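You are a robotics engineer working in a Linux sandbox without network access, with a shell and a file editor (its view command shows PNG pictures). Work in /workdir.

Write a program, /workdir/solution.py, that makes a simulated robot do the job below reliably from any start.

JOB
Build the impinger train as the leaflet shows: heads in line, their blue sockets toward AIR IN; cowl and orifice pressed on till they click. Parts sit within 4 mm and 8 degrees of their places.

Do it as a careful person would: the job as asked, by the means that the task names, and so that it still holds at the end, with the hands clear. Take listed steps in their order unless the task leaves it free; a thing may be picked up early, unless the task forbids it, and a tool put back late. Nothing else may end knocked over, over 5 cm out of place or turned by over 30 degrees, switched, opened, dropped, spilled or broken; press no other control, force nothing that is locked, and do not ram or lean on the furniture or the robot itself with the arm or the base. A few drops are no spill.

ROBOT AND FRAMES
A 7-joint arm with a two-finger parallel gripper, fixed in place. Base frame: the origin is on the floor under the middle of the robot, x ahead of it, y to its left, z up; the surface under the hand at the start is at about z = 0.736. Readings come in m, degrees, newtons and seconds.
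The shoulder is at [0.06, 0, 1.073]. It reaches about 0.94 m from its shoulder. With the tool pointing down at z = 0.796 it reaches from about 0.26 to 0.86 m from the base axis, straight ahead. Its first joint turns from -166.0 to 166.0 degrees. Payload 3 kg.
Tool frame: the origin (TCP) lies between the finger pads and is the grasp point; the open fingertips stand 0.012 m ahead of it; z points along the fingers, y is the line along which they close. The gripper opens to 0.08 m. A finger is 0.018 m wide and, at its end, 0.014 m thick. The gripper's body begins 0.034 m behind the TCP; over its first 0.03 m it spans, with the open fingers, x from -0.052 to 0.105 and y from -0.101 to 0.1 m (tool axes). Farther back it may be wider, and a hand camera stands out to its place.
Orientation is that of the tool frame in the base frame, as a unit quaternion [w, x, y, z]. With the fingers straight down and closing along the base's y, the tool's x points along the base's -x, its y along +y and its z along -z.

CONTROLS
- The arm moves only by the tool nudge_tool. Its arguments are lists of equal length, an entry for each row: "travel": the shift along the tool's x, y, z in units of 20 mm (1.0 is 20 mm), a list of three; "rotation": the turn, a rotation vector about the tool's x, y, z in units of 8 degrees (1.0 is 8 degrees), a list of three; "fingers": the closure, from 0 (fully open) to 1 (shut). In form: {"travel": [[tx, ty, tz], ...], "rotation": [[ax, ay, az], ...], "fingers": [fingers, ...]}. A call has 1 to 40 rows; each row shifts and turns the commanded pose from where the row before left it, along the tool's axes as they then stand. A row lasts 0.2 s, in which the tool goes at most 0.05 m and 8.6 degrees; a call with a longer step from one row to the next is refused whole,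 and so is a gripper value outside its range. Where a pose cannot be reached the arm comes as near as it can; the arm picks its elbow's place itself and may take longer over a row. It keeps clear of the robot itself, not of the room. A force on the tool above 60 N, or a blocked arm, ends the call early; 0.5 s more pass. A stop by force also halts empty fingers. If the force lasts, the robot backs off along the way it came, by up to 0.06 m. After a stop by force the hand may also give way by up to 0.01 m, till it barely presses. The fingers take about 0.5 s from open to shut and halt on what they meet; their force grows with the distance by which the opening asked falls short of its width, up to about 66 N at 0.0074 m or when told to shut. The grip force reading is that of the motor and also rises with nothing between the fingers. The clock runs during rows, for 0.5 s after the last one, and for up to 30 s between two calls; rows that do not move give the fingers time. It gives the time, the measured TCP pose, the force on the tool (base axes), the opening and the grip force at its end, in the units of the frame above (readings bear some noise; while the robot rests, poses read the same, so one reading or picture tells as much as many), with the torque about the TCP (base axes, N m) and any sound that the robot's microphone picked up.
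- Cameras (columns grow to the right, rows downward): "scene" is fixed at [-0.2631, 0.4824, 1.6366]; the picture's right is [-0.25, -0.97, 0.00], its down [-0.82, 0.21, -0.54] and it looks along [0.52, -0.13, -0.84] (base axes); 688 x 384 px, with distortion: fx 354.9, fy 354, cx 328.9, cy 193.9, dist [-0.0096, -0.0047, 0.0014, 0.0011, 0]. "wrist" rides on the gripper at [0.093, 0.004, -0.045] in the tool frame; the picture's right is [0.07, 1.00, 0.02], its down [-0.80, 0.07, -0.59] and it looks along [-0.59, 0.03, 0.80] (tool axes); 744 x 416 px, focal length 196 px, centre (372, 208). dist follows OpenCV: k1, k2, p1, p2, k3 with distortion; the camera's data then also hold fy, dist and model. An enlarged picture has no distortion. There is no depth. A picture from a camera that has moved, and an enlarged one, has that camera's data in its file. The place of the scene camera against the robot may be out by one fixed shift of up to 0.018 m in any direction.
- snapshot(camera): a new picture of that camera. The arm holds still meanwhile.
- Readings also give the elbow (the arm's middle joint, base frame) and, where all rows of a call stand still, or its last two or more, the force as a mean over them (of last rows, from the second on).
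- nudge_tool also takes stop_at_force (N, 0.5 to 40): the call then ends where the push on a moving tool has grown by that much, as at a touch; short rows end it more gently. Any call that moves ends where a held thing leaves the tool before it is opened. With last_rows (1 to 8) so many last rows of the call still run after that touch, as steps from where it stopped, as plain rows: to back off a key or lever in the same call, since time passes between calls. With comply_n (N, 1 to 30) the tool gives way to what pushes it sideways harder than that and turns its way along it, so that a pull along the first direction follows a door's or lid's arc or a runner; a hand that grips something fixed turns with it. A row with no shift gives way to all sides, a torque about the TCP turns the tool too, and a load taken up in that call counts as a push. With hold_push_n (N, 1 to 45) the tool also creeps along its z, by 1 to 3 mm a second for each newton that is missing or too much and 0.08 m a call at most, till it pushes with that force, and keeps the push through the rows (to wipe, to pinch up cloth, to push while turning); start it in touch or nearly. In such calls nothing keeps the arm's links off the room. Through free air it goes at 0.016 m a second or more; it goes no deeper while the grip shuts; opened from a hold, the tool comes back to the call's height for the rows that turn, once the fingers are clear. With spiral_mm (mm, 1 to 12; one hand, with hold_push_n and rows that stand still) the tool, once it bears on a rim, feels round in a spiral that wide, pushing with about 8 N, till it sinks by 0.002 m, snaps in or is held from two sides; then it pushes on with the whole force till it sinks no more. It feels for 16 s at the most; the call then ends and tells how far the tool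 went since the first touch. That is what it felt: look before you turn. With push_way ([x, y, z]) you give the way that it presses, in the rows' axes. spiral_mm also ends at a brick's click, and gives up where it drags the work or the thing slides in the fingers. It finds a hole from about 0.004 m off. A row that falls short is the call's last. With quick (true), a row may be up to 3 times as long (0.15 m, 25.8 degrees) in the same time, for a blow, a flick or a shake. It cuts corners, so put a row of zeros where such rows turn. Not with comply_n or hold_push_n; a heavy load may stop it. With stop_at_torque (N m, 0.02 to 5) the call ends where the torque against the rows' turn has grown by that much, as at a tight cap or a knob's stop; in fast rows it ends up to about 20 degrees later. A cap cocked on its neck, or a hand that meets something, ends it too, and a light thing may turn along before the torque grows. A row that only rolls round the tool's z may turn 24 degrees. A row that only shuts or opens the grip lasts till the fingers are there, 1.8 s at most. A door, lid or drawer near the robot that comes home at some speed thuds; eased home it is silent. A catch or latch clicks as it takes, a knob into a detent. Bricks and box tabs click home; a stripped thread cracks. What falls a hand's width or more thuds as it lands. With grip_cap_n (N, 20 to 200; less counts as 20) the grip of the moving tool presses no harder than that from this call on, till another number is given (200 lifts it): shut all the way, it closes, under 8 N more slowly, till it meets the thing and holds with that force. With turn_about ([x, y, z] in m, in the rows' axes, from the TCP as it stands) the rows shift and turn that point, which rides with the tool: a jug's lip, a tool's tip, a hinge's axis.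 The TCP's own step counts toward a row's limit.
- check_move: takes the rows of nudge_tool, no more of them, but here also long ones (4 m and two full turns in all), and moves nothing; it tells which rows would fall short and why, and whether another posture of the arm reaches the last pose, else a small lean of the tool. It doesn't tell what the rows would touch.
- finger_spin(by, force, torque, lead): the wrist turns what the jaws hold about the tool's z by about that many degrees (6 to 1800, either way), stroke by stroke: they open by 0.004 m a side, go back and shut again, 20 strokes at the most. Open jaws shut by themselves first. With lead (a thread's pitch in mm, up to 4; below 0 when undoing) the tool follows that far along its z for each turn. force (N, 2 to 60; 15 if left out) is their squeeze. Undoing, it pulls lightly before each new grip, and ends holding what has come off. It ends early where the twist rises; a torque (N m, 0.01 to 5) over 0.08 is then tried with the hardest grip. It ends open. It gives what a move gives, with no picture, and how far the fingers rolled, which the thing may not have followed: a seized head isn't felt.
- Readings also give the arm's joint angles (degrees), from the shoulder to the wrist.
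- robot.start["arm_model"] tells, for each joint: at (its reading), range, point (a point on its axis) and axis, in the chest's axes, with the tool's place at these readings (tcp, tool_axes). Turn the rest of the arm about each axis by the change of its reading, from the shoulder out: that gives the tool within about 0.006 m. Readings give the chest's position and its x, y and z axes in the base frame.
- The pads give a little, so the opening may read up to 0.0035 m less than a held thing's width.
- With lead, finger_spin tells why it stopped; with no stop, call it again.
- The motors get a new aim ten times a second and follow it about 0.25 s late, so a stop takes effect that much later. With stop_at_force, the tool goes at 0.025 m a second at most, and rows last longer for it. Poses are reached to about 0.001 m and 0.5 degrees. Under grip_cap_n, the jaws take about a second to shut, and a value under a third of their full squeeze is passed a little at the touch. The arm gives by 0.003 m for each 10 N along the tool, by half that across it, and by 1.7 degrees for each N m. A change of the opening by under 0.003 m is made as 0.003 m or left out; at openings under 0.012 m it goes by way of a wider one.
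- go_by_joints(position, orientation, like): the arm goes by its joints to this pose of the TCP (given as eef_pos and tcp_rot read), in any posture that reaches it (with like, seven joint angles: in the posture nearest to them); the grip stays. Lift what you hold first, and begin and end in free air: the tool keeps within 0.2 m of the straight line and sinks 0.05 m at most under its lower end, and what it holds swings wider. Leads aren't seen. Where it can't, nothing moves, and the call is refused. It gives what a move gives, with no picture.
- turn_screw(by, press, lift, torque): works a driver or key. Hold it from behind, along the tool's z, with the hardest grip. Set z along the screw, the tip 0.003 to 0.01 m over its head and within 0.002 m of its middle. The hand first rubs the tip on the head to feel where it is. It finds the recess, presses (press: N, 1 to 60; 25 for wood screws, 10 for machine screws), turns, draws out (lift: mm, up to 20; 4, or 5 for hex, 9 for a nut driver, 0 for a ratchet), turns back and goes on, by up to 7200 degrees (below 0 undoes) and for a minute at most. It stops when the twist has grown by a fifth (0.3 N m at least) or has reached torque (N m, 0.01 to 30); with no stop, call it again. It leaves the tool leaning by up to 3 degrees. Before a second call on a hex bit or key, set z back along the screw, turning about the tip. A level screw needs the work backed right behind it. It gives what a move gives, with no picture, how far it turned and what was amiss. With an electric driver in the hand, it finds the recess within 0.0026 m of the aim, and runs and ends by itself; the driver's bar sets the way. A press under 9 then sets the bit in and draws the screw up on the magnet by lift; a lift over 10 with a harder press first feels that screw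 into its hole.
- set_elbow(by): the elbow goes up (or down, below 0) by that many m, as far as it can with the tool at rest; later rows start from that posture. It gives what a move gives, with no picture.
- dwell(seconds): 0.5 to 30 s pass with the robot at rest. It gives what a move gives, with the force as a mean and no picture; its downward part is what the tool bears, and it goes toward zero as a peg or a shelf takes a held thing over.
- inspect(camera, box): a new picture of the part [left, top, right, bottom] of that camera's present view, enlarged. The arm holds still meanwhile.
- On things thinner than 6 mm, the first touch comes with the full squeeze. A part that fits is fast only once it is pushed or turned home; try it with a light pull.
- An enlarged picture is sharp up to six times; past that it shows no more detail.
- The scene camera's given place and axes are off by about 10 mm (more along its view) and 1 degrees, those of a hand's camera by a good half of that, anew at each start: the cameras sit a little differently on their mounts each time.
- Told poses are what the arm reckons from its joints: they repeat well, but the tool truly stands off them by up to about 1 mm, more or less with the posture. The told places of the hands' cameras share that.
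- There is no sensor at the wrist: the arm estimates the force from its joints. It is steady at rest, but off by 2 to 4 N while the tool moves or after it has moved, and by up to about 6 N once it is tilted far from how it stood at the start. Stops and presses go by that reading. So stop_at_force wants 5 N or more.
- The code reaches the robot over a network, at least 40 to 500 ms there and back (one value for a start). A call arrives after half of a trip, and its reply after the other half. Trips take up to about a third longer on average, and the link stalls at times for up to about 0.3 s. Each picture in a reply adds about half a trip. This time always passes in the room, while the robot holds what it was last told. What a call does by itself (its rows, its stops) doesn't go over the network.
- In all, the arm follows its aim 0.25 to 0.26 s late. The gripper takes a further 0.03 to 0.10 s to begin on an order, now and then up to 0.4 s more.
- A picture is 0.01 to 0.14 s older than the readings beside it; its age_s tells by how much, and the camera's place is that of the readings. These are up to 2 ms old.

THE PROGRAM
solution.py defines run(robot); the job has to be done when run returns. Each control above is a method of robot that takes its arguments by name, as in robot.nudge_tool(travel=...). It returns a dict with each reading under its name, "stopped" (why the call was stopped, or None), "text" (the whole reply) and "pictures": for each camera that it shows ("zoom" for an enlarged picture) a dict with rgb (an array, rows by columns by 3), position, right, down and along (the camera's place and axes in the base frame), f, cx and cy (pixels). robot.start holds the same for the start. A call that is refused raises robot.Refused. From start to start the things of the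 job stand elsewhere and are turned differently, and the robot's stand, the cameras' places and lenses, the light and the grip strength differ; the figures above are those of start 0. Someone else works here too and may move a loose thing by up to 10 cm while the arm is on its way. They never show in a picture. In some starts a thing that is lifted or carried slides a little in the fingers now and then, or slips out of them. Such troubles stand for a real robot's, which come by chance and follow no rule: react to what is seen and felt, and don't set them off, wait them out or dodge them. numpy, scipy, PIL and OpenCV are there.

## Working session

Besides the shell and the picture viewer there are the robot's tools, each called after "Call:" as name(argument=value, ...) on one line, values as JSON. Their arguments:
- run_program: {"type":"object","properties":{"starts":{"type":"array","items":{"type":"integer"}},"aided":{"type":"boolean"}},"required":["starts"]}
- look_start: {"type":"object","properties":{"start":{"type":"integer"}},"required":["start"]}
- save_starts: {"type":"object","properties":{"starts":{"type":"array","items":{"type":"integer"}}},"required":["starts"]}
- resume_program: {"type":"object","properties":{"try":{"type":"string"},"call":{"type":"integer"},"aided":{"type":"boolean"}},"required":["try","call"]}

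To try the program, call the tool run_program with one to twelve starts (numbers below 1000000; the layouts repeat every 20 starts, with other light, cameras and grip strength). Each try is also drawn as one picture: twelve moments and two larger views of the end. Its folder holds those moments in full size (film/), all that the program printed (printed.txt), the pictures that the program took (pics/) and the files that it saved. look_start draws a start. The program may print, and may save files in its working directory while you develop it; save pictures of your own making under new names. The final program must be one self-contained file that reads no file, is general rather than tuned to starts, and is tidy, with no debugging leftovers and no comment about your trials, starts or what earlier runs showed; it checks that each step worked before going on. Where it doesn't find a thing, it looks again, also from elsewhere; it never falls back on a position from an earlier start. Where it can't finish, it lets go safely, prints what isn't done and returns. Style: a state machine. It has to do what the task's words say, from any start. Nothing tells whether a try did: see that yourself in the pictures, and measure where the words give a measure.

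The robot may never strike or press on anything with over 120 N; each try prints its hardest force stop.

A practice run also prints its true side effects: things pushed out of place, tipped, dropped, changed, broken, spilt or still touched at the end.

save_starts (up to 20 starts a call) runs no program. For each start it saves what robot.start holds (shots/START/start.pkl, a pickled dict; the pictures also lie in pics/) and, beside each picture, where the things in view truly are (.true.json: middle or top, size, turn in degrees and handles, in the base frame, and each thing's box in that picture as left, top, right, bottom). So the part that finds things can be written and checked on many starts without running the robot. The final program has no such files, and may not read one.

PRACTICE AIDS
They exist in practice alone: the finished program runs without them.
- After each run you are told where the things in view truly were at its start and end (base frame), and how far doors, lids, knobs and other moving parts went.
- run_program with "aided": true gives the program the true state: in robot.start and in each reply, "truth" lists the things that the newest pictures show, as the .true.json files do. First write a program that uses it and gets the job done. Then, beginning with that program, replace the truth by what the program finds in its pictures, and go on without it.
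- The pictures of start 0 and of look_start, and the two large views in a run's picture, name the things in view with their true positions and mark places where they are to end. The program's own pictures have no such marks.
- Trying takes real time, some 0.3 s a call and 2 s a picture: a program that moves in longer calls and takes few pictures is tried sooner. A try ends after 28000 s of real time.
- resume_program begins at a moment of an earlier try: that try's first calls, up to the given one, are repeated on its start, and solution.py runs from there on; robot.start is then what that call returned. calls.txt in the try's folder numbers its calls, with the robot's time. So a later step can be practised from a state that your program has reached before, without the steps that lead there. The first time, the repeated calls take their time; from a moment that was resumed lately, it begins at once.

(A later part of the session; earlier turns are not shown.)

```bash
cd /workdir; cat dev/p3_shapes.py dev/p4_fit.py
```

```text
# ---------------------------------------------------------------- shapes
# Lengths are mm at the kit's nominal size; the origin is the middle of a part's top.
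# An outline has one row per edge point: place, tangent, outward way, colour of the inside.

def edge_rows(points, tangents, outward, colour):
    return np.hstack(np.broadcast_arrays(points, tangents, outward, colour))


def spokes(count, first=0.0):
    angles = (np.arange(count) + first) * 2 * np.pi / count
    return np.column_stack([np.cos(angles), np.sin(angles), np.zeros(count)])


def polygon(radius, x=0.0, sides=None):
    """Corners of a regular polygon round a circle."""
    sides = sides or int(np.clip(3 * radius, 16, 36))
    return [x, 0, 0] + spokes(sides, 0.5) * radius / np.cos(np.pi / sides)


def rectangle(length, width):
    return np.array([[1, -1, 0], [1, 1, 0], [-1, 1, 0], [-1, -1, 0]]) * [length / 2, width / 2, 0]


class Prism:
    """An upright convex solid. Its top and bottom ends are free (f), a colour seam (s) or unmarked (-)."""

    def __init__(self, corners, top, bottom, colour=ANY, ends="ff", spacing=2.5):
        self.corners, self.top, self.bottom, self.colour, self.ends = corners, top, bottom, colour, ends
        sides = np.roll(corners, -1, 0) - corners
        self.tangents = unit(sides)
        self.normals = np.cross(self.tangents, UP)
        self.offsets = (self.normals * corners).sum(1)
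        counts = np.maximum(np.round(np.linalg.norm(sides, axis=1) / spacing), 1).astype(int)
        self.side = np.repeat(np.arange(len(corners)), counts)
        shares = np.concatenate([(np.arange(n) + 0.5) / n for n in counts])
        self.rim = corners[self.side] + shares[:, None] * sides[self.side]
        self.levels = np.arange(top - spacing / 2, bottom, -spacing)[:, None] * UP
        self.skin = np.vstack([self.rim[::2] + z * UP for z in np.linspace(top, bottom, int(top - bottom) // 12 + 2)])

    def outline(self, eye):
        facing = self.normals @ eye > self.offsets
        rows = [np.zeros((0, 12))]
        for i in np.flatnonzero(facing != np.roll(facing, 1)):
            rows.append(edge_rows(self.corners[i] + self.levels, UP, self.normals[i] + self.normals[i - 1], self.colour))
        for end, z, way in zip(self.ends, (self.top, self.bottom), (1, -1)):
            if end != "-":
                shown = (facing != (end == "f" and (eye[2] - z) * way > 0))[self.side]
                outward = way * UP + (end == "f") * self.normals[self.side]
                rows.append(edge_rows(self.rim + z * UP, self.tangents[self.side], outward, self.colour)[shown])
        return np.vstack(rows)

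    def hides(self, points, eye):
        normals = np.vstack([self.normals, UP, -UP])
        room = np.append(self.offsets, [self.top, -self.bottom]) - 0.15 - points @ normals.T
        speed = (eye - points) @ normals.T + 1e-9
        enters = np.where(speed < 0, room / speed, 0).max(1)
        return enters < np.where(speed > 0, room / speed, 1).min(1)


class Ring:
    """A circular edge on a top face; one that is sunk lies at the foot of a chamfer."""

    def __init__(self, radius, z=0.0, colour=ANY, x=0.0, y=0.0, sunk=False):
        self.radial = spokes(int(np.clip(3 * radius, 10, 24)))
        self.points, self.colour, self.sunk = [x, y, z] + radius * self.radial, colour, sunk

    def outline(self, eye):
        sight = unit(eye - self.points)
        shown = (sight[:, 2] > 0.35) & ((sight * (UP - self.sunk * self.radial)).sum(1) > 0.2)
        return edge_rows(self.points, np.cross(UP, self.radial), self.radial, self.colour)[shown]


class Arch:
    """A tube bent to half an ellipse in the x-z plane."""

    def __init__(self, span, rise, radius, colour):
        radial = spokes(56)[:29, [0, 2, 1]]
        self.centres = radial * [span, 0, rise] - (rise + radius) * UP
        self.tangents = np.cross(radial, [0, 1, 0]) * [span, 0, rise]
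        self.radius, self.colour = radius, colour
        self.skin = np.vstack([self.centres + radius * way for way in (radial, *spokes(2, 0.5))])[::2]

    def outline(self, eye):
        sight = unit(eye - self.centres)
        across = unit(np.cross(self.tangents, sight))
        outward = np.concatenate([c * across + s * np.cross(sight, across) for c, s, _ in spokes(12)])
        return edge_rows(np.tile(self.centres, (12, 1)) + self.radius * outward,
                         np.cross(np.tile(sight, (12, 1)), outward), outward, self.colour)

    def hides(self, points, eye):
        offsets = self.centres - points[:, None]
        ahead = np.einsum("pcd,pd->pc", offsets, unit(eye - points))
        return (((offsets ** 2).sum(2) - ahead ** 2 < (self.radius - 0.06) ** 2) & (ahead > -20)).any(1)


class Shape:
    """Solids and the rings on them, as far as they stand above the floor."""

    def __init__(self, solids, rings=(), floor=-np.inf):
        self.solids, self.rings, self.floor = solids, rings, floor
        self.skin = np.vstack([solid.skin[solid.skin[:, 2] >= floor] for solid in solids])

    def above(self, floor):
        return Shape(self.solids, self.rings, floor)

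    def hides(self, points, eye):
        return np.any([solid.hides(points, eye) for solid in self.solids], axis=0)

    def outline(self, eye):
        rows = np.vstack([e.outline(eye) for e in self.solids + [r for r in self.rings if not r.sunk]])
        rows = rows[(rows[:, 2] >= self.floor) & ~self.hides(rows[:, :3], eye)]
        return np.vstack([rows] + [r.outline(eye) for r in self.rings if r.sunk])


WELLS = (-102.0, -34.0, 34.0, 102.0)
BLUE_DOT, RED_DOT = np.array([[-126.0, -30.0, 0.0], [126.0, -30.0, 0.0]])
SOCKET = 13.0
LINK_SPAN = 21.0
BLOCK_TOP = level_grid(140, 42, 7)

BLOCK_SHAPE = Shape(
    [Prism(rectangle(280, 84), 0, 0, BRIGHT, spacing=6)],
    [Ring(20.3, x=x) for x in WELLS] + [Ring(6, 0, BLUE, *BLUE_DOT[:2]), Ring(6, 0, RED, *RED_DOT[:2])])
BOTTLE_SHAPE = Shape(
    [Prism(polygon(15.2), 0, -3.5, ends="-s"), Prism(polygon(15), -3.5, -20, BRIGHT, "--", 4),
     Prism(polygon(15), -20, -20, ends="-s"), Prism(polygon(17.8), -29, -94.8, BRIGHT, "-f", 4)],
    [Ring(15.25, 0, 1.5 * BRIGHT), Ring(14.65, 0, -1.5 * BRIGHT)])
HEAD_SHAPE = Shape(
    [Prism(polygon(7.9, SOCKET), -0.7, -14, RED, "fs"), Prism(polygon(7.9, -SOCKET), -0.7, -14, BLUE, "fs"),
     Prism(rectangle(40, 17), -15, -28, ends="--", spacing=30), Prism(polygon(15), -29, -36, ends="-f"),
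     Prism(polygon(11.3), -36, -53, ends="-f"), Prism(polygon(3.2), -53, -117, ends="--", spacing=5)],
    [Ring(4.4, -2.4, -BRIGHT, x, sunk=True) for x in (SOCKET, -SOCKET)])
LINK_SHAPE = Shape(
    [Arch(LINK_SPAN, 19, 3.75, AMBER)]
    + [Prism(polygon(3.95, x), -22.75, -47, ends="-f") for x in (LINK_SPAN, -LINK_SPAN)])
CASSETTE_SHAPE = Shape(
    [Prism(polygon(11.5), -2, -7, ends="f-"), Prism(polygon(14.5), -7, -10.3, ends="f-"),
     Prism(polygon(14.6), -10.3, -18.1, unit(BLUE - 0.4 * BRIGHT), "ss"),
     Prism(polygon(14.5), -18.1, -22, ends="-f"), Prism(polygon(4), -29, -48.5, ends="-f")],
    [Ring(10, 0, BRIGHT)])
TUBE_SHAPE = Shape(
    [Prism(polygon(9.8), -0.5, -11, RED, "f-"), Prism(polygon(9.8), -11, -11, np.array([0, -1.0, 0]), "-s"),
     Prism(polygon(9.4), -11, -47, AMBER, "-s"), Prism(polygon(9.8), -48, -54, ends="-f"),
     Prism(polygon(4), -54, -76.5, ends="-f")],
    [Ring(4.7), Ring(3.1, -1.7, -BRIGHT, sunk=True)])
COWL_SHAPE = Shape(
    [Prism(polygon(15), -0.8, -4.2, ends="f-"), Prism(polygon(15.1), -4.2, -10, BLUE, "ss"),
     Prism(polygon(15), -10, -30, ends="-f")],
    [Ring(11.9, 0, -BRIGHT)])
ORIFICE_SHAPE = Shape(
    [Prism(polygon(3.9), -4, -15, ends="--"), Prism(polygon(7, sides=6), -15, -26, BRASS, spacing=1.5),
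     Prism(polygon(2.9), -26, -34.5, BRASS, "-f", 1.5)],
    [Ring(3), Ring(0.9, 0, -BRIGHT)])


# ---------------------------------------------------------------- fitting shapes to pictures

class Trace:
    """The edges that a shape at a pose would show in one view, less those behind (shape, pose) covers."""

    def __init__(self, view, shape, pose, scale, covers=(), most=400):
        rows = shape.outline(pose.into(view.pose.p) / scale)
        rows = rows[::len(rows) // most + 1]
        places = pose.out(rows[:, :3] * scale)
        shown = view.shows(places)
        for cover, at in covers:
            shown &= ~cover.hides(at.into(places) / scale, at.into(view.pose.p) / scale)
        self.view, self.share = view, shown.sum() / max(len(shown), 1)
        rows, self.places = rows[shown], places[shown]
        self.points, self.colour, self.uv = rows[:, :3], rows[:, 9:], view.project(self.places)
        along, out = (view.project(pose.out((self.points + 0.1 * rows[:, i:i + 3]) * scale)) - self.uv
                      for i in (3, 6))
        normal = unit(along[:, ::-1] * [1, -1])
        self.normal = normal * np.where((normal * out).sum(1, keepdims=True) < 0, -1, 1)
        self.pixel = float(view.pixel_size(places).mean())

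    def likeness(self, shifts, blur):
        """How well the picture, blurred by so many m, agrees with the shifted edges: 1 at best."""
        uv = self.view.project(self.places[:, None] + shifts)
        across, along = self.view.steps(uv, self.normal, self.colour, blur / self.pixel)
        unsigned = ~self.colour.any(1)[:, None]
        agreement = (across * np.abs(across) - unsigned * along ** 2) / (across ** 2 + 2 * along ** 2 + 12.0 ** 2)
        rarity = ((self.normal @ self.normal.T) ** 16).sum(1) ** -0.5
        return rarity @ agreement / rarity.sum()

    def snap(self, reach):
        """Finds for each edge point the picture's step within reach."""
        span = max(reach / self.pixel, 2.0)
        offsets = np.linspace(-span, span, 21)
        uv = self.uv[:, None] + offsets[:, None] * self.normal[:, None]
        across, along = self.view.steps(uv, self.normal, self.colour, span / 5)
        middle = across[:, 1:-1]
        peak = (middle >= across[:, :-2]) & (middle > across[:, 2:]) & (middle > 1.5 * np.abs(along[:, 1:-1]))
        merit = peak * middle / (np.abs(middle) + 40) * (1 - 0.6 * (offsets[1:-1] / span) ** 2)
        rows, best = np.arange(len(uv)), merit.argmax(1) + 1
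        before, height, after = (across[rows, best + i] for i in (-1, 0, 1))
        fraction = 0.5 * (after - before) / np.maximum(2 * height - before - after, 1e-6)
        self.found = self.uv + (offsets[best] + fraction.clip(-1, 1) * span / 10)[:, None] * self.normal
        self.trust = (merit.max(1) > 0) * height ** 2 / (height ** 2 + 15.0 ** 2)

    def misses(self, pose, scale, camera=None):
        """Distances, in m at the shape, between its edges and the found steps."""
        uv = self.view.project(pose.out(self.points * scale), camera)
        return ((uv - self.found) * self.normal).sum(1) * self.pixel


def solve(misses, trust, x, spread, tolerance):
    """Robust Gauss-Newton; x is drawn toward zero by its spread, and fixed where that is zero."""
    free = np.flatnonzero(spread)
    for widen in (3.0, 2.0, 1.4, 1.0, 1.0):
        now = misses(x)
        slope = np.column_stack([(misses(x + 0.01 * spread * (np.arange(len(x)) == i)) - now) / 0.01 for i in free])
        weight = trust / (1 + (now / (widen * tolerance)) ** 2) ** 2 / (2 * tolerance) ** 2
        normal = slope.T @ (slope * weight[:, None]) + np.eye(len(free))
        x = x.copy()
        x[free] -= spread[free] * np.linalg.solve(normal, slope.T @ (weight * now) + x[free] / spread[free])
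    return x


def fit(views, shape, guess, scale, spread, reach=2.0, frame=None, covers=()):
    """Pose of a shape near a guess, and its likeness in the views that show it.

    spread tells how far it may shift (mm) along the frame's axes and turn (degrees) about them.
    """
    frame = frame or Pose(guess.p)
    spread = np.array(spread, float)
    framed = frame.inverse() @ guess

    def posed(x):
        return frame @ Pose(x[:3] * MM, turn(x[3:])) @ framed

    def traced(x):
        return [t for t in (Trace(view, shape, posed(x), scale, covers) for view in views) if t.share > 0.2]

    def misses(x):
        pose = posed(x)
        return np.concatenate([t.misses(pose, scale) for t in traces])

    x = np.zeros(6)
    for span in np.geomspace(reach, 0.5, 5) * MM:
        traces = traced(x)
        if not traces:
            return guess, 0.0
        for trace in traces:
            trace.snap(span)
        x = solve(misses, np.concatenate([t.trust for t in traces]), x, spread, max(span / 3, traces[0].pixel / 2))
    play = level_grid(0.9, 0.9, 0.3) * MM if len(views) > 1 else np.zeros((1, 3))
    return posed(x), float(np.mean([t.likeness(play, 0.25 * MM).max() for t in traced(x)] or 0.0))


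def fit_either(views, shape, old, new, scale, spread, frame, covers=()):
    """The fit from the old pose, unless that from the new guess is clearly better."""
    kept, moved = (fit(views, shape, guess, scale, spread, 1.5, frame, covers) for guess in (old, new))
    return moved if moved[1] > kept[1] + 0.05 else kept


def best_match(view, shape, guesses, scale, shifts, blur, covers=()):
    """Of all the guesses with all the shifts, the pose that the picture is most like, and that likeness."""
    best = guesses[0], 0.0
    for guess in guesses:
        trace = Trace(view, shape, guess, scale, covers, most=120)
        if trace.share > 0.3:
            scores = trace.likeness(shifts, blur)
            if scores.max() > best[1]:
                best = guess.shifted(shifts[scores.argmax()]), float(scores.max())
    return best


def search(views, shape, postures, places, scale, count):
    """The likeliest separate poses, with their likeness, of a shape in one of the postures at one of the places."""
    scores = np.zeros((len(views), len(postures), len(places)))
    tiles = np.unique(np.round(places[:, :2] / 0.06) @ [1, 1000], return_inverse=True)[1]
    for tile in range(tiles.max(initial=-1) + 1):
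        members = np.flatnonzero(tiles == tile)
        middle = places[members].mean(0)
        seeing = [i for i, view in enumerate(views) if view.shows(middle)]
        for i in sorted(seeing, key=lambda i: np.linalg.norm(views[i].pose.p - middle))[:4]:
            for j, posture in enumerate(postures):
                trace = Trace(views[i], shape, posture.shifted(middle), scale, most=60)
                if trace.share > 0.6:
                    scores[i, j, members] = trace.likeness(places[members] - middle, 1.5 * MM)
    agreed = np.sort(scores, axis=0)[-2:].mean(0)
    found = []
    while len(found) < count and agreed.max(initial=0) > 0:
        j, k = np.unravel_index(agreed.argmax(), agreed.shape)
        found.append((postures[j].shifted(places[k]), float(agreed[j, k])))
        agreed[:, apart(places, places[k]) < 33 * scale] = 0
    return found


def spot_block(views, z, least):
    """Pose and scale of the block by its blue and red dot on the level z; None if nothing has that likeness."""
    blues, reds = (np.vstack([view.patches(name, z, 40, 260) for view in views]) for name in ("blue", "red"))
    best, best_score = None, least
    for blue in blues:
        for red in reds:
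            scale = apart(red, blue) / apart(RED_DOT, BLUE_DOT)
            if not 0.8 * MM < scale < 1.22 * MM:
                continue
            guess = Pose.upright(blue, bearing(red - blue)) @ Pose(-BLUE_DOT * scale)
            for view in views:
                pose, score = best_match(view, BLOCK_SHAPE, [guess], scale, level_grid(4, 4, 2) * MM, 1.5 * MM)
                if score > best_score:
                    best, best_score = (pose, scale), score
    return best


def calibrate(views, block, scale):
    """Mounting error of the hand camera, pose of the block and scale of the kit; None if the views disagree."""
    traces = []
    for view in views:
        pose, score = best_match(view, BLOCK_SHAPE, [block], scale, level_grid(45, 45, 3) * MM, 3 * MM)
        for reach in (8.0, 3.0):
            pose, score = fit([view], BLOCK_SHAPE, pose, scale, [20, 20, 30, 2, 2, 2], reach)
        if score > 0.7:
            traces.append(Trace(view, BLOCK_SHAPE, pose, scale))
            traces[-1].snap(MM)
    if len(traces) < 5:
        return None

    def unpack(x):
        return (Pose(x[:3] * MM, turn(x[3:6])), Pose.upright(block.p + x[6:9] * MM, block.yaw + x[9]),
                scale * (1 + x[10]))

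    def misses(x):
        correction, pose, size = unpack(x)
        return np.concatenate([t.misses(pose, size, t.view.told @ correction @ Pose(play[:3] * MM, turn(play[3:])))
                               for t, play in zip(traces, x[11:].reshape(-1, 6))])

    arm_play = [0.25, 0.25, 0.25, 0.04, 0.04, 0.04] * len(traces)
    spread = np.array([6, 6, 8, 0.8, 0.8, 0.8, 30, 30, 30, 5, 0.1] + arm_play)
    x = np.zeros(len(spread))
    for tolerance in (20, 3, 0.7, 0.25):
        x = solve(misses, np.concatenate([t.trust for t in traces]), x, spread, tolerance * MM)
    per_view = np.split(np.abs(misses(x)), np.cumsum([len(t.trust) for t in traces])[:-1])
    agree = max(np.percentile(m, 75) for m in per_view) < 0.8 * MM and np.std(x[11:] / arm_play) < 1.5
    return unpack(x) if agree else None


def spot_leaflet(views, table):
    """Points all over the leaflet's leaning board, from its print as seen in several views."""
    sift = cv2.SIFT_create(1200)
    marks = []
    for view in views:
        keys, codes = sift.detectAndCompute(cv2.cvtColor(view.rgb, cv2.COLOR_RGB2GRAY), 1 - view.fingers)
        if len(keys) > 10:
            marks.append((view.pose.p, unit(view.ray([key.pt for key in keys])), codes))
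    points = [np.zeros((0, 3))]
    for (eye_a, rays_a, codes_a), (eye_b, rays_b, codes_b) in combinations(marks, 2):
        if 0.05 < apart(eye_a, eye_b) < 0.3:
            pairs = np.array([(m.queryIdx, m.trainIdx) for m, n in cv2.BFMatcher().knnMatch(codes_a, codes_b, 2)
                              if m.distance < 0.8 * n.distance], int).reshape(-1, 2)
            a, b = rays_a[pairs[:, 0]], rays_b[pairs[:, 1]]
            normal = np.cross(a, b)
            depth = (np.cross(eye_b - eye_a, b) * normal).sum(1) / ((normal ** 2).sum(1) + 1e-12)
            meet = (np.abs(unit(normal) @ (eye_b - eye_a)) < 2 * MM) & (depth > 0.15) & (depth < 0.9)
            points.append((eye_a + a * depth[:, None])[meet])
    points = np.vstack(points)
    points = points[(points[:, 2] > table + 0.02) & (points[:, 2] < table + 0.32)]
    board = points[:0]
    for a, b, c in np.random.default_rng(0).choice(points, (1500, 3)) if len(points) else ():
        normal = unit(np.cross(b - a, c - a))
        flat = points[np.abs((points - a) @ normal) < 3 * MM]
        if 0.15 < abs(normal[2]) < 0.8 and len(flat) > len(board):
            board = flat
    board = board[(np.linalg.norm(board[:, None] - board, axis=2) < 0.05).sum(1) > 4]
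    if len(board) < 20:
        return np.zeros((0, 3))
    middle = board.mean(0)
    normal = np.linalg.svd(board - middle, full_matrices=False)[2][2]
    along = unit(np.cross(UP, normal))
    rising = np.cross(normal, along)
    extent = (board - middle) @ along
    return np.array([middle + u * along + (table + h - middle[2]) / rising[2] * rising
                     for u in np.arange(extent.min() - 0.04, extent.max() + 0.05, 0.012)
                     for h in np.arange(0, 0.3, 0.012)])
```

```bash
cd /workdir; cat dev/p5_arm.py dev/p6_kit.py dev/p7_bench.py
```

```text
# ---------------------------------------------------------------- the arm

class Halted(Exception):
    """A move did not reach its end."""


def polar(pose):
    """Azimuth, radius and height of a tool pose about the shoulder, then its twist, pitch and roll."""
    yaw, pitch, roll = tool_angles(pose.R)
    twist = wrap(yaw - azimuth(pose.p) - 45) + 45
    return np.array([azimuth(pose.p), apart(pose.p, SHOULDER), pose.p[2], twist, pitch, roll])


def from_polar(angle, radius, z, twist=0.0, pitch=0.0, roll=0.0):
    return Pose(at_height(SHOULDER, z) + radius * heading(angle), tool_axes(angle + twist, pitch, roll))


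def overreach(pose):
    """By how much the arm is too short for a tool pose."""
    x, y, z = pose.into(SHOULDER)
    return max(np.hypot(np.hypot(x, y) - 0.088, z + 0.2015) - 0.711, 0.0)


def reachable(pose):
    cramped = polar(pose)[4] < -42 and apart(pose.out([0, 0, -0.2]), SHOULDER) < 0.27
    return -112 < polar(pose)[3] < 202 and not overreach(pose) and not cramped


def drawn_in(pose):
    """The pose, moved toward the robot as far as its reach calls for."""
    return pose.shifted(-1.1 * overreach(pose) * heading(azimuth(pose.p)))


def arc(start, end, step=0.035):
    """Poses from start to end, round the shoulder, easing in and out."""
    a, b = polar(start), polar(end)
    d = b - a
    length = np.linalg.norm([np.radians(d[0]) * max(a[1], b[1]), d[1], d[2]])
    angle = np.hypot(d[0] + d[3], d[4]) + abs(d[5])
    share = np.linspace(0, 1, int(1.3 * max(length / step, angle / 8.4)) + 2)[1:]
    share -= 0.3 * np.sin(2 * np.pi * share) / (2 * np.pi)
    return [from_polar(*row) for row in a + share[:, None] * d]


class Arm:
    """Moves the tool to poses of the base frame and takes pictures with the hand camera."""
    FULL_OPENING = 0.08

    def __init__(self, robot):
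        self.robot = robot
        self.heard = ""
        self.read(robot.start)
        self.aim = self.tool
        self.opening = self.FULL_OPENING
        self.lens = Lens(robot.start["pictures"]["wrist"])
        self.mount = self.tool.inverse() @ self.lens.told
        self.correction = Pose(np.zeros(3))

    def read(self, reply):
        self.tool = Pose(reply["eef_pos"], Rotation.from_quat(np.roll(reply["tcp_rot"], -1)).as_matrix())
        self.force = np.array(reply.get("mean force", reply["wrist_force"]))
        self.width = reply["width"]
        self.heard += str(reply.get("heard", ""))

    def send(self, poses, **options):
        """Runs through the poses; raises Halted where that ends early."""
        for first in range(0, len(poses), 40):
            chain = [self.aim] + poses[first:first + 40]
            rows = [a.inverse() @ b for a, b in zip(chain, chain[1:])]
            reply = self.robot.nudge_tool(
                travel=[(row.p / 0.02).tolist() for row in rows],
                rotation=[(Rotation.from_matrix(row.R).as_rotvec(degrees=True) / 8).tolist() for row in rows],
                fingers=[float(np.clip(1 - self.opening / self.FULL_OPENING, 0, 1))] * len(rows), **options)
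            self.read(reply)
            self.aim = chain[-1]
            if reply["stopped"] or "out of reach" in reply["text"]:
                self.aim = self.tool
                raise Halted(reply["stopped"] or "out of reach")

    def move(self, *goals):
        """Goes through free air to each of the goals in turn, and settles."""
        poses = [pose for a, b in zip((self.aim,) + goals, goals) for pose in arc(a, b)]
        self.send(poses + poses[-1:])
        if np.linalg.norm(self.tool.p - self.aim.p) > 3 * MM or self.tool.angle_to(self.aim) > 1.5:
            self.aim = self.tool
            self.send(arc(self.aim, goals[-1]) + [goals[-1]])

    def shift(self, by, step, **options):
        """Goes straight by so much, in rows of that step at most."""
        count = int(np.linalg.norm(by) / step) + 1
        self.send([self.aim.shifted(by * (i + 1) / count) for i in range(count)], **options)

    def feel(self, by, step, force=8.0):
        """Like shift, but stops at a touch; tells whether there was one."""
        aim, tool = self.aim, self.tool
        try:
            self.shift(by, step, stop_at_force=force)
        except Halted as why:
            if "reach" in str(why):
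                raise
            self.aim = aim.shifted(unit(by) * (unit(by) @ (self.tool.p - tool.p)))
            return True
        return False

    def grip(self, opening):
        self.opening = opening
        self.send([self.aim] * 3)

    def rest(self, seconds):
        self.read(self.robot.dwell(seconds=seconds))

    @property
    def camera(self):
        """The hand camera in the tool's frame."""
        return self.mount @ self.correction

    def watching(self, point, height, lean, axes):
        """The tool pose with these axes from which the camera looks down on a point, leaning by so many degrees."""
        eye = point + height * (UP - heading(tool_angles(axes)[0]) * np.tan(np.radians(lean)))
        return Pose(eye - axes @ self.camera.p, axes)

    def near_edge(self, axes):
        """Tangent of the lean at which the camera's view begins."""
        ray = axes @ self.camera.R @ [0, -self.lens.centre[1] / self.lens.f[1], 1]
        return ray @ heading(tool_angles(axes)[0]) / -ray[2]

    def boxes(self, opening):
        """Low and high corners (mm, tool frame) of the boxes round one half of the hand, the finger's pad first."""
        half, (x, _, z) = opening / 2 / MM, self.camera.p / MM
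        return np.array([
            [(-9, half, -6), (9, half + 14, 12)],
            [(-11, half + 4, -18), (11, half + 23, -6)],
            [(-12, half + 8, -34), (12, half + 35, -18)],
            [(-36, -1, -44), (36, 102, -34)],
            [(-52, -1, -120), (40, 104, -44)],
            [(30, -1, -120), (x + 22, 28, z + 12)],
            [(-70, -1, -300), (70, 70, -120)]])

    def lowest(self, tool, opening):
        """Height of the hand's lowest point at a pose."""
        slope = np.array([tool.R[2, 0], -abs(tool.R[2, 1]), tool.R[2, 2]])
        return tool.p[2] + (self.boxes(opening) * slope).min(1).sum(1).min() * MM

    def clearance(self, tool, opening, points):
        """Least distance from the hand at a pose to the points; below zero where it would hit one."""
        low, high = self.boxes(opening).transpose(1, 0, 2)
        local = tool.into(points[apart(points, tool.p) < 0.3]) / MM
        local[:, 1] = np.abs(local[:, 1])
        beyond = np.maximum(low - local[:, None], local[:, None] - high)
        return (np.linalg.norm(beyond.clip(0), axis=2) + beyond.max(2).clip(None, 0)).min(initial=100) * MM

    def picture(self, box):
        reply = self.robot.inspect(camera="wrist", box=[int(v) for v in box])
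        self.heard += str(reply.get("heard", ""))
        return View(reply["pictures"]["zoom"], self.mount, self.correction, self.width)

    def look(self, points, margin):
        """An enlarged picture of these points and a margin round them."""
        points = np.reshape(points, (-1, 1, 3)) + margin * np.vstack([np.eye(3), -np.eye(3)])
        uv = self.lens.project(points.reshape(-1, 3), self.tool @ self.camera).clip(0, self.lens.size)
        half = np.maximum(np.ptp(uv, axis=0), self.lens.size / 6) / 2
        middle = ((uv.min(0) + uv.max(0)) / 2).clip(half, self.lens.size - half)
        return self.picture([*(middle - half), *(middle + half)])

    def look_ahead(self):
        """Two pictures that cover the bench under and beyond the hand."""
        return [self.picture(np.tile(self.lens.size, 2) * box) for box in ([.24, 0, .76, .52], [.25, .43, .75, .93])]


# ---------------------------------------------------------------- the kit

@dataclass(frozen=True, eq=False)
class Kind:
    """A sort of part, in nominal mm; depths count down from its top."""
    name: str
    shape: Shape
    tint: str             # the colour that gives it away,
    tint_depth: float     # and where that is
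    radius: float         # how far it reaches out from its axis
    length: float
    stored: float         # height of its top over the bench where it is kept,
    bare: float           # and how much of it shows there
    proud: float          # how much of it stands out of the part that takes it
    plug: float           # depth of the end that has to fit
    grip_depth: float
    grip_width: float
    period: float = 0.0   # the turn after which it looks the same; 0 if it is round
    rests: tuple = ((0, 0), (90, 0), (180, 0))  # tilts, and turns about its axis, in which it can come to rest


BOTTLE = Kind("bottle", BOTTLE_SHAPE, "pale", 48, 18, 96, 96, 96, 61.5, 96, 7, 30, rests=((0, 0), (90, 0)))
HEAD = Kind("head", HEAD_SHAPE, "red", 7, 21, 120, 132, 36, 36, 54, 12, 17, period=360,
            rests=((0, 0), (79, 0), (90, 90), (79, 180), (90, 270)))
LINK = Kind("link", LINK_SHAPE, "amber", 4, 25, 47.7, 51.7, 33.7, 33.7, 47.7, 2, 8, period=180,
            rests=((0, 0), (90, 90)))
TUBE = Kind("drying tube", TUBE_SHAPE, "red", 5, 10, 77, 81, 63, 63, 77, 9, 20)
CASSETTE = Kind("cassette", CASSETTE_SHAPE, "blue", 14, 15, 49, 53, 35, 35, 49, 13, 29)
ORIFICE = Kind("orifice", ORIFICE_SHAPE, "amber", 18, 8, 35, 44, 26, 26, 35, 0, 8, period=60)
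COWL = Kind("cowl", COWL_SHAPE, "blue", 7, 15, 30, 48, 30, 23, 30, 9, 30)
BLOCK = Kind("cooling block", BLOCK_SHAPE, "pale", 0, 42, 42, 42, 42, 42, 0, 0, 0, period=360)
CLICKING = (COWL, ORIFICE)
WOBBLY = (TUBE, CASSETTE)
LEDGES = (0, 18, 42)  # heights of the bench, the holder and the block


@dataclass(eq=False)
class Part:
    """A part and its pose. One of the train has its sockets, as (part, x), and a pose once it is in."""
    kind: Kind
    pose: Pose = None
    sockets: list = field(default_factory=list)
    stray: bool = False     # neither in the train nor where it is kept
    clicked: bool = False

    @property
    def hosts(self):
        return [host for host, _ in self.sockets]


def plan_train(block):
    """The parts of the train in the leaflet's order."""
    bottles = [Part(BOTTLE, sockets=[(block, x)]) for x in WELLS]
    heads = [Part(HEAD, sockets=[(bottle, 0.0)]) for bottle in bottles]
    links = [Part(LINK, sockets=[(a, SOCKET), (b, -SOCKET)]) for a, b in zip(heads, heads[1:])]
    tube = Part(TUBE, sockets=[(heads[-1], SOCKET)])
    cassette = Part(CASSETTE, sockets=[(heads[0], -SOCKET)])
    ends = [tube, cassette, Part(ORIFICE, sockets=[(tube, 0.0)]), Part(COWL, sockets=[(cassette, 0.0)])]
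    return bottles[::-1] + heads[::-1] + links + ends


# ---------------------------------------------------------------- what is known of the bench

class Bench:
    """Where things are, as last seen."""

    def __init__(self):
        self.block = Part(BLOCK)
        self.train = plan_train(self.block)
        self.loose = []
        self.mistaken = []      # parts that a closer look did not bear out
        self.scale = None
        self.leaflet = np.zeros((0, 3))
        self.racks = np.zeros((0, 3))
        self.known_places = []  # where things have stood, so that there is bench between them

    @property
    def top(self):
        return self.block.pose.p[2] - BLOCK.length * self.scale

    @property
    def built(self):
        return [part for part in self.train if part.pose]

    @property
    def missing(self):
        return [part for part in self.train if not part.pose]

    def at_depth(self, pose, depth):
        return pose.out(-depth * self.scale * UP)

    def skin(self, shape, pose):
        return pose.out(shape.skin * self.scale)

    def showing(self, part):
        """The piece of a part's shape that stands out of its socket or rack."""
        if part.stray:
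            return part.kind.shape
        if part.sockets:
            return part.kind.shape.above(-4 if part.kind is BOTTLE else -part.kind.proud)
        return part.kind.shape.above(-part.kind.bare)

    def obstacles(self, but=()):
        skins = [self.skin(part.kind.shape, part.pose) for part in self.built + self.loose if part not in but]
        return np.vstack([self.leaflet, self.racks, self.block.pose.out(BLOCK_TOP * self.scale)] + skins)

    def covers(self, part):
        """What may stand in front of a part."""
        reach = 0.2 if part is self.block else 0.1
        return [(other.kind.shape, other.pose) for other in self.built + self.loose
                if other is not part and apart(other.pose.p, part.pose.p) < reach]

    def seat(self, part):
        """The pose in which a part of the train belongs."""
        mouths = [host.pose.out([x * self.scale, 0, 0]) for host, x in part.sockets]
        yaw = bearing(mouths[1] - mouths[0]) if len(mouths) > 1 else self.block.pose.yaw
        return Pose.upright(np.mean(mouths, 0) + part.kind.proud * self.scale * UP, yaw)

    def seated(self, part):
        """Whether a part of the train, as last seen, is down in its socket and turned as it should be."""
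        kind, seat = part.kind, self.seat(part)
        gap = np.linalg.norm(self.at_depth(part.pose, kind.proud) - self.at_depth(seat, kind.proud))
        turned = kind in (HEAD, LINK) and abs(wrap(part.pose.yaw - seat.yaw, kind.period)) > 4.5
        return gap < 2.8 * MM and not turned and (part.pose.tilt < 5 or kind in WOBBLY + CLICKING)

    def plumbed(self, part):
        """A part's pose, set upright about the place where its socket holds it."""
        depth = part.kind.plug - 7
        return Pose.upright(self.at_depth(part.pose, depth) + depth * self.scale * UP, part.pose.yaw)

    def stand_up(self, part):
        """Notes that a part at an end of the train is upright, and so is the wobbly one under it."""
        if part.kind in CLICKING:
            self.stand_up(part.hosts[0])
        if part.pose:
            part.pose = Pose.upright(self.seat(part).p, part.pose.yaw)

    def follow_block(self, views):
        """If the block has been moved, moves what is known of it and of the train along."""
        spotted = spot_block(views, self.block.pose.p[2], 0.35)
        if spotted and abs(spotted[1] / self.scale - 1) < 0.03:
            change = spotted[0] @ self.block.pose.inverse()
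            corners = self.skin(BLOCK_SHAPE, self.block.pose)
            if apart(change.out(corners), corners).max() > 5 * MM:
                for part in [self.block] + self.built:
                    part.pose = change @ part.pose

    def sightings(self, views, kind, shape, attitude, height, count):
        """Likely (pose, likeness) of a part in an attitude, with its tinted spot so high above the bench."""
        grid = level_grid(0.9, 0.9, 2.5 * MM)
        grid = grid[(np.abs(apart(grid, 0) - 0.56) < 0.34) & (grid[:, 0] > -0.3)]
        spots = grid + at_height(SHOULDER, self.top + height * self.scale)
        reach = (15 if kind in (HEAD, CASSETTE, COWL) else 2) * self.scale
        spots = spots[sum(view.tinted_near(kind.tint, spots, reach) for view in views) > 1]
        period = (kind.period or 1) if abs(attitude[2, 2]) > 0.9 else 360
        postures = [Pose(np.zeros(3), turn(yaw * UP) @ attitude) @ Pose(kind.tint_depth * self.scale * UP)
                    for yaw in np.arange(0, period, 12)]
        return search(views, shape, postures, spots, self.scale, count)

    def strays(self, views, kind):
        """Likely (likeness, part) of a part that has come to rest anywhere."""
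        for tilt, spin in kind.rests:
            attitude = turn([0, tilt, 0]) @ turn(spin * UP)
            height = -((kind.shape.skin + kind.tint_depth * UP) @ attitude[2]).min()
            for ledge in LEDGES:
                for pose, score in self.sightings(views, kind, kind.shape, attitude, ledge + height, 8):
                    yield score, Part(kind, pose, stray=True)

    def spot_loose(self, views, lost=None):
        """Finds the parts that are still to be fitted, those of the lost kind anywhere; tells whether all were."""
        needed = Counter(part.kind for part in self.missing)
        candidates = [(score - 0.05, part) for score, part in self.strays(views, lost) if score > 0.3] if lost else []
        for kind, count in needed.items():
            found = self.sightings(views, kind, kind.shape.above(-kind.bare), np.eye(3), kind.stored - kind.tint_depth,
                                   count + 8)
            candidates += [(score, Part(kind, pose)) for pose, score in found if score > (0.35 if kind is ORIFICE else 0.42)]
        candidates += [(0.0, part) for part in self.loose if part.kind is not lost]
        self.loose = []
        for _, part in sorted(candidates, key=lambda candidate: -candidate[0]):
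            taken = np.vstack([self.leaflet] + [self.skin(p.kind.shape, p.pose) for p in self.loose + self.built])
            spot = self.at_depth(part.pose, part.kind.tint_depth)
            free = np.linalg.norm(taken - spot, axis=1).min(initial=1) > 14 * MM if part.stray else \
                apart(taken, spot).min(initial=1) > 12 * self.scale
            if needed[part.kind] and free and not self.ruled_out(part):
                needed[part.kind] -= 1
                self.loose.append(part)
        kept = [part for part in self.loose if not part.stray]
        self.known_places = self.known_places or [part.pose.p for part in kept]
        self.racks = np.vstack([self.racks] + [
            self.at_depth(part.pose, part.kind.bare) + radius * self.scale * spokes(radius)
            for part in kept if part.kind is not BOTTLE for radius in (12, 24, 36)])
        return not any(needed.values())

    def ruled_out(self, part):
        """Whether closer looks have twice failed to find this sighting."""
        return sum(other.kind is part.kind and np.linalg.norm(other.pose.p - part.pose.p) < 10 * MM
                   and abs(other.pose.tilt - part.pose.tilt) < 5 for other in self.mistaken) > (not part.stray)

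    def refit(self, part, views, reach, covers=()):
        """Updates a part's pose, at its height and within reach (mm) of the old one; tells whether it was there."""
        shape, covers = self.showing(part), self.covers(part) + list(covers)
        wobbly = not part.stray and (part.kind in WOBBLY or bool(part.sockets) and part.kind in CLICKING)
        foot = Pose(self.at_depth(part.pose, part.kind.plug - 7))
        rest = foot.inverse() @ (part.pose if part.stray else self.plumbed(part))
        leans = level_grid(8, 8, 4) if wobbly else np.zeros((1, 3))
        twists = (-12, 0, 12) if part.kind in (HEAD, ORIFICE) else (0,)
        guesses = [foot @ Pose(np.zeros(3), turn(lean + twist * UP)) @ rest for lean in leans for twist in twists]
        grain = max(reach / 12, 0.6)
        guess, _ = best_match(views[-1], shape, guesses, self.scale, level_grid(reach, reach, grain) * MM,
                              0.7 * grain * MM, covers)
        lean = 3 if wobbly else 0 if part.kind is BLOCK else 0.2
        pose, score = fit_either(views, shape, part.pose, guess, self.scale,
                                 [3, 3, 0.1, lean, lean, 4 * bool(part.kind.period or part.stray)], foot, covers)
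        if score > 0.35:
            part.pose = pose
        return score > 0.35

    def resolve(self, part, views):
        """Fits a part's whole pose to views from several sides; tells whether it was there."""
        shape, covers = self.showing(part), self.covers(part)
        middle = Pose(part.pose.out(shape.skin.mean(0) * self.scale))
        shifts = np.mgrid[-6:7:1.5, -6:7:1.5, -6:13:1.5].reshape(3, -1).T * MM
        guesses = []
        for swing in np.mgrid[-1:2, -1:2, -1:2].reshape(3, -1).T * [10, 10, 5]:
            guess = middle @ Pose(np.zeros(3), turn(swing)) @ middle.inverse() @ part.pose
            traces = [Trace(view, shape, guess, self.scale, covers, most=80) for view in views]
            scores = sum((t.likeness(shifts, MM) for t in traces if t.share > 0.3), np.zeros(len(shifts)))
            guesses.append((scores.max(), guess.shifted(shifts[scores.argmax()])))
        guesses = [guess for _, guess in sorted(guesses, key=lambda option: -option[0])[:3]]
        fits = [fit(views, shape, guess, self.scale, [2, 2, 2, 4, 4, 4], 2.5, middle, covers)
                for guess in [part.pose] + guesses]
        pose, score = max(fits, key=lambda option: option[1] + 0.03 * (option is fits[0]))
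        if score > 0.4:
            part.pose = pose
        return score > 0.4
```

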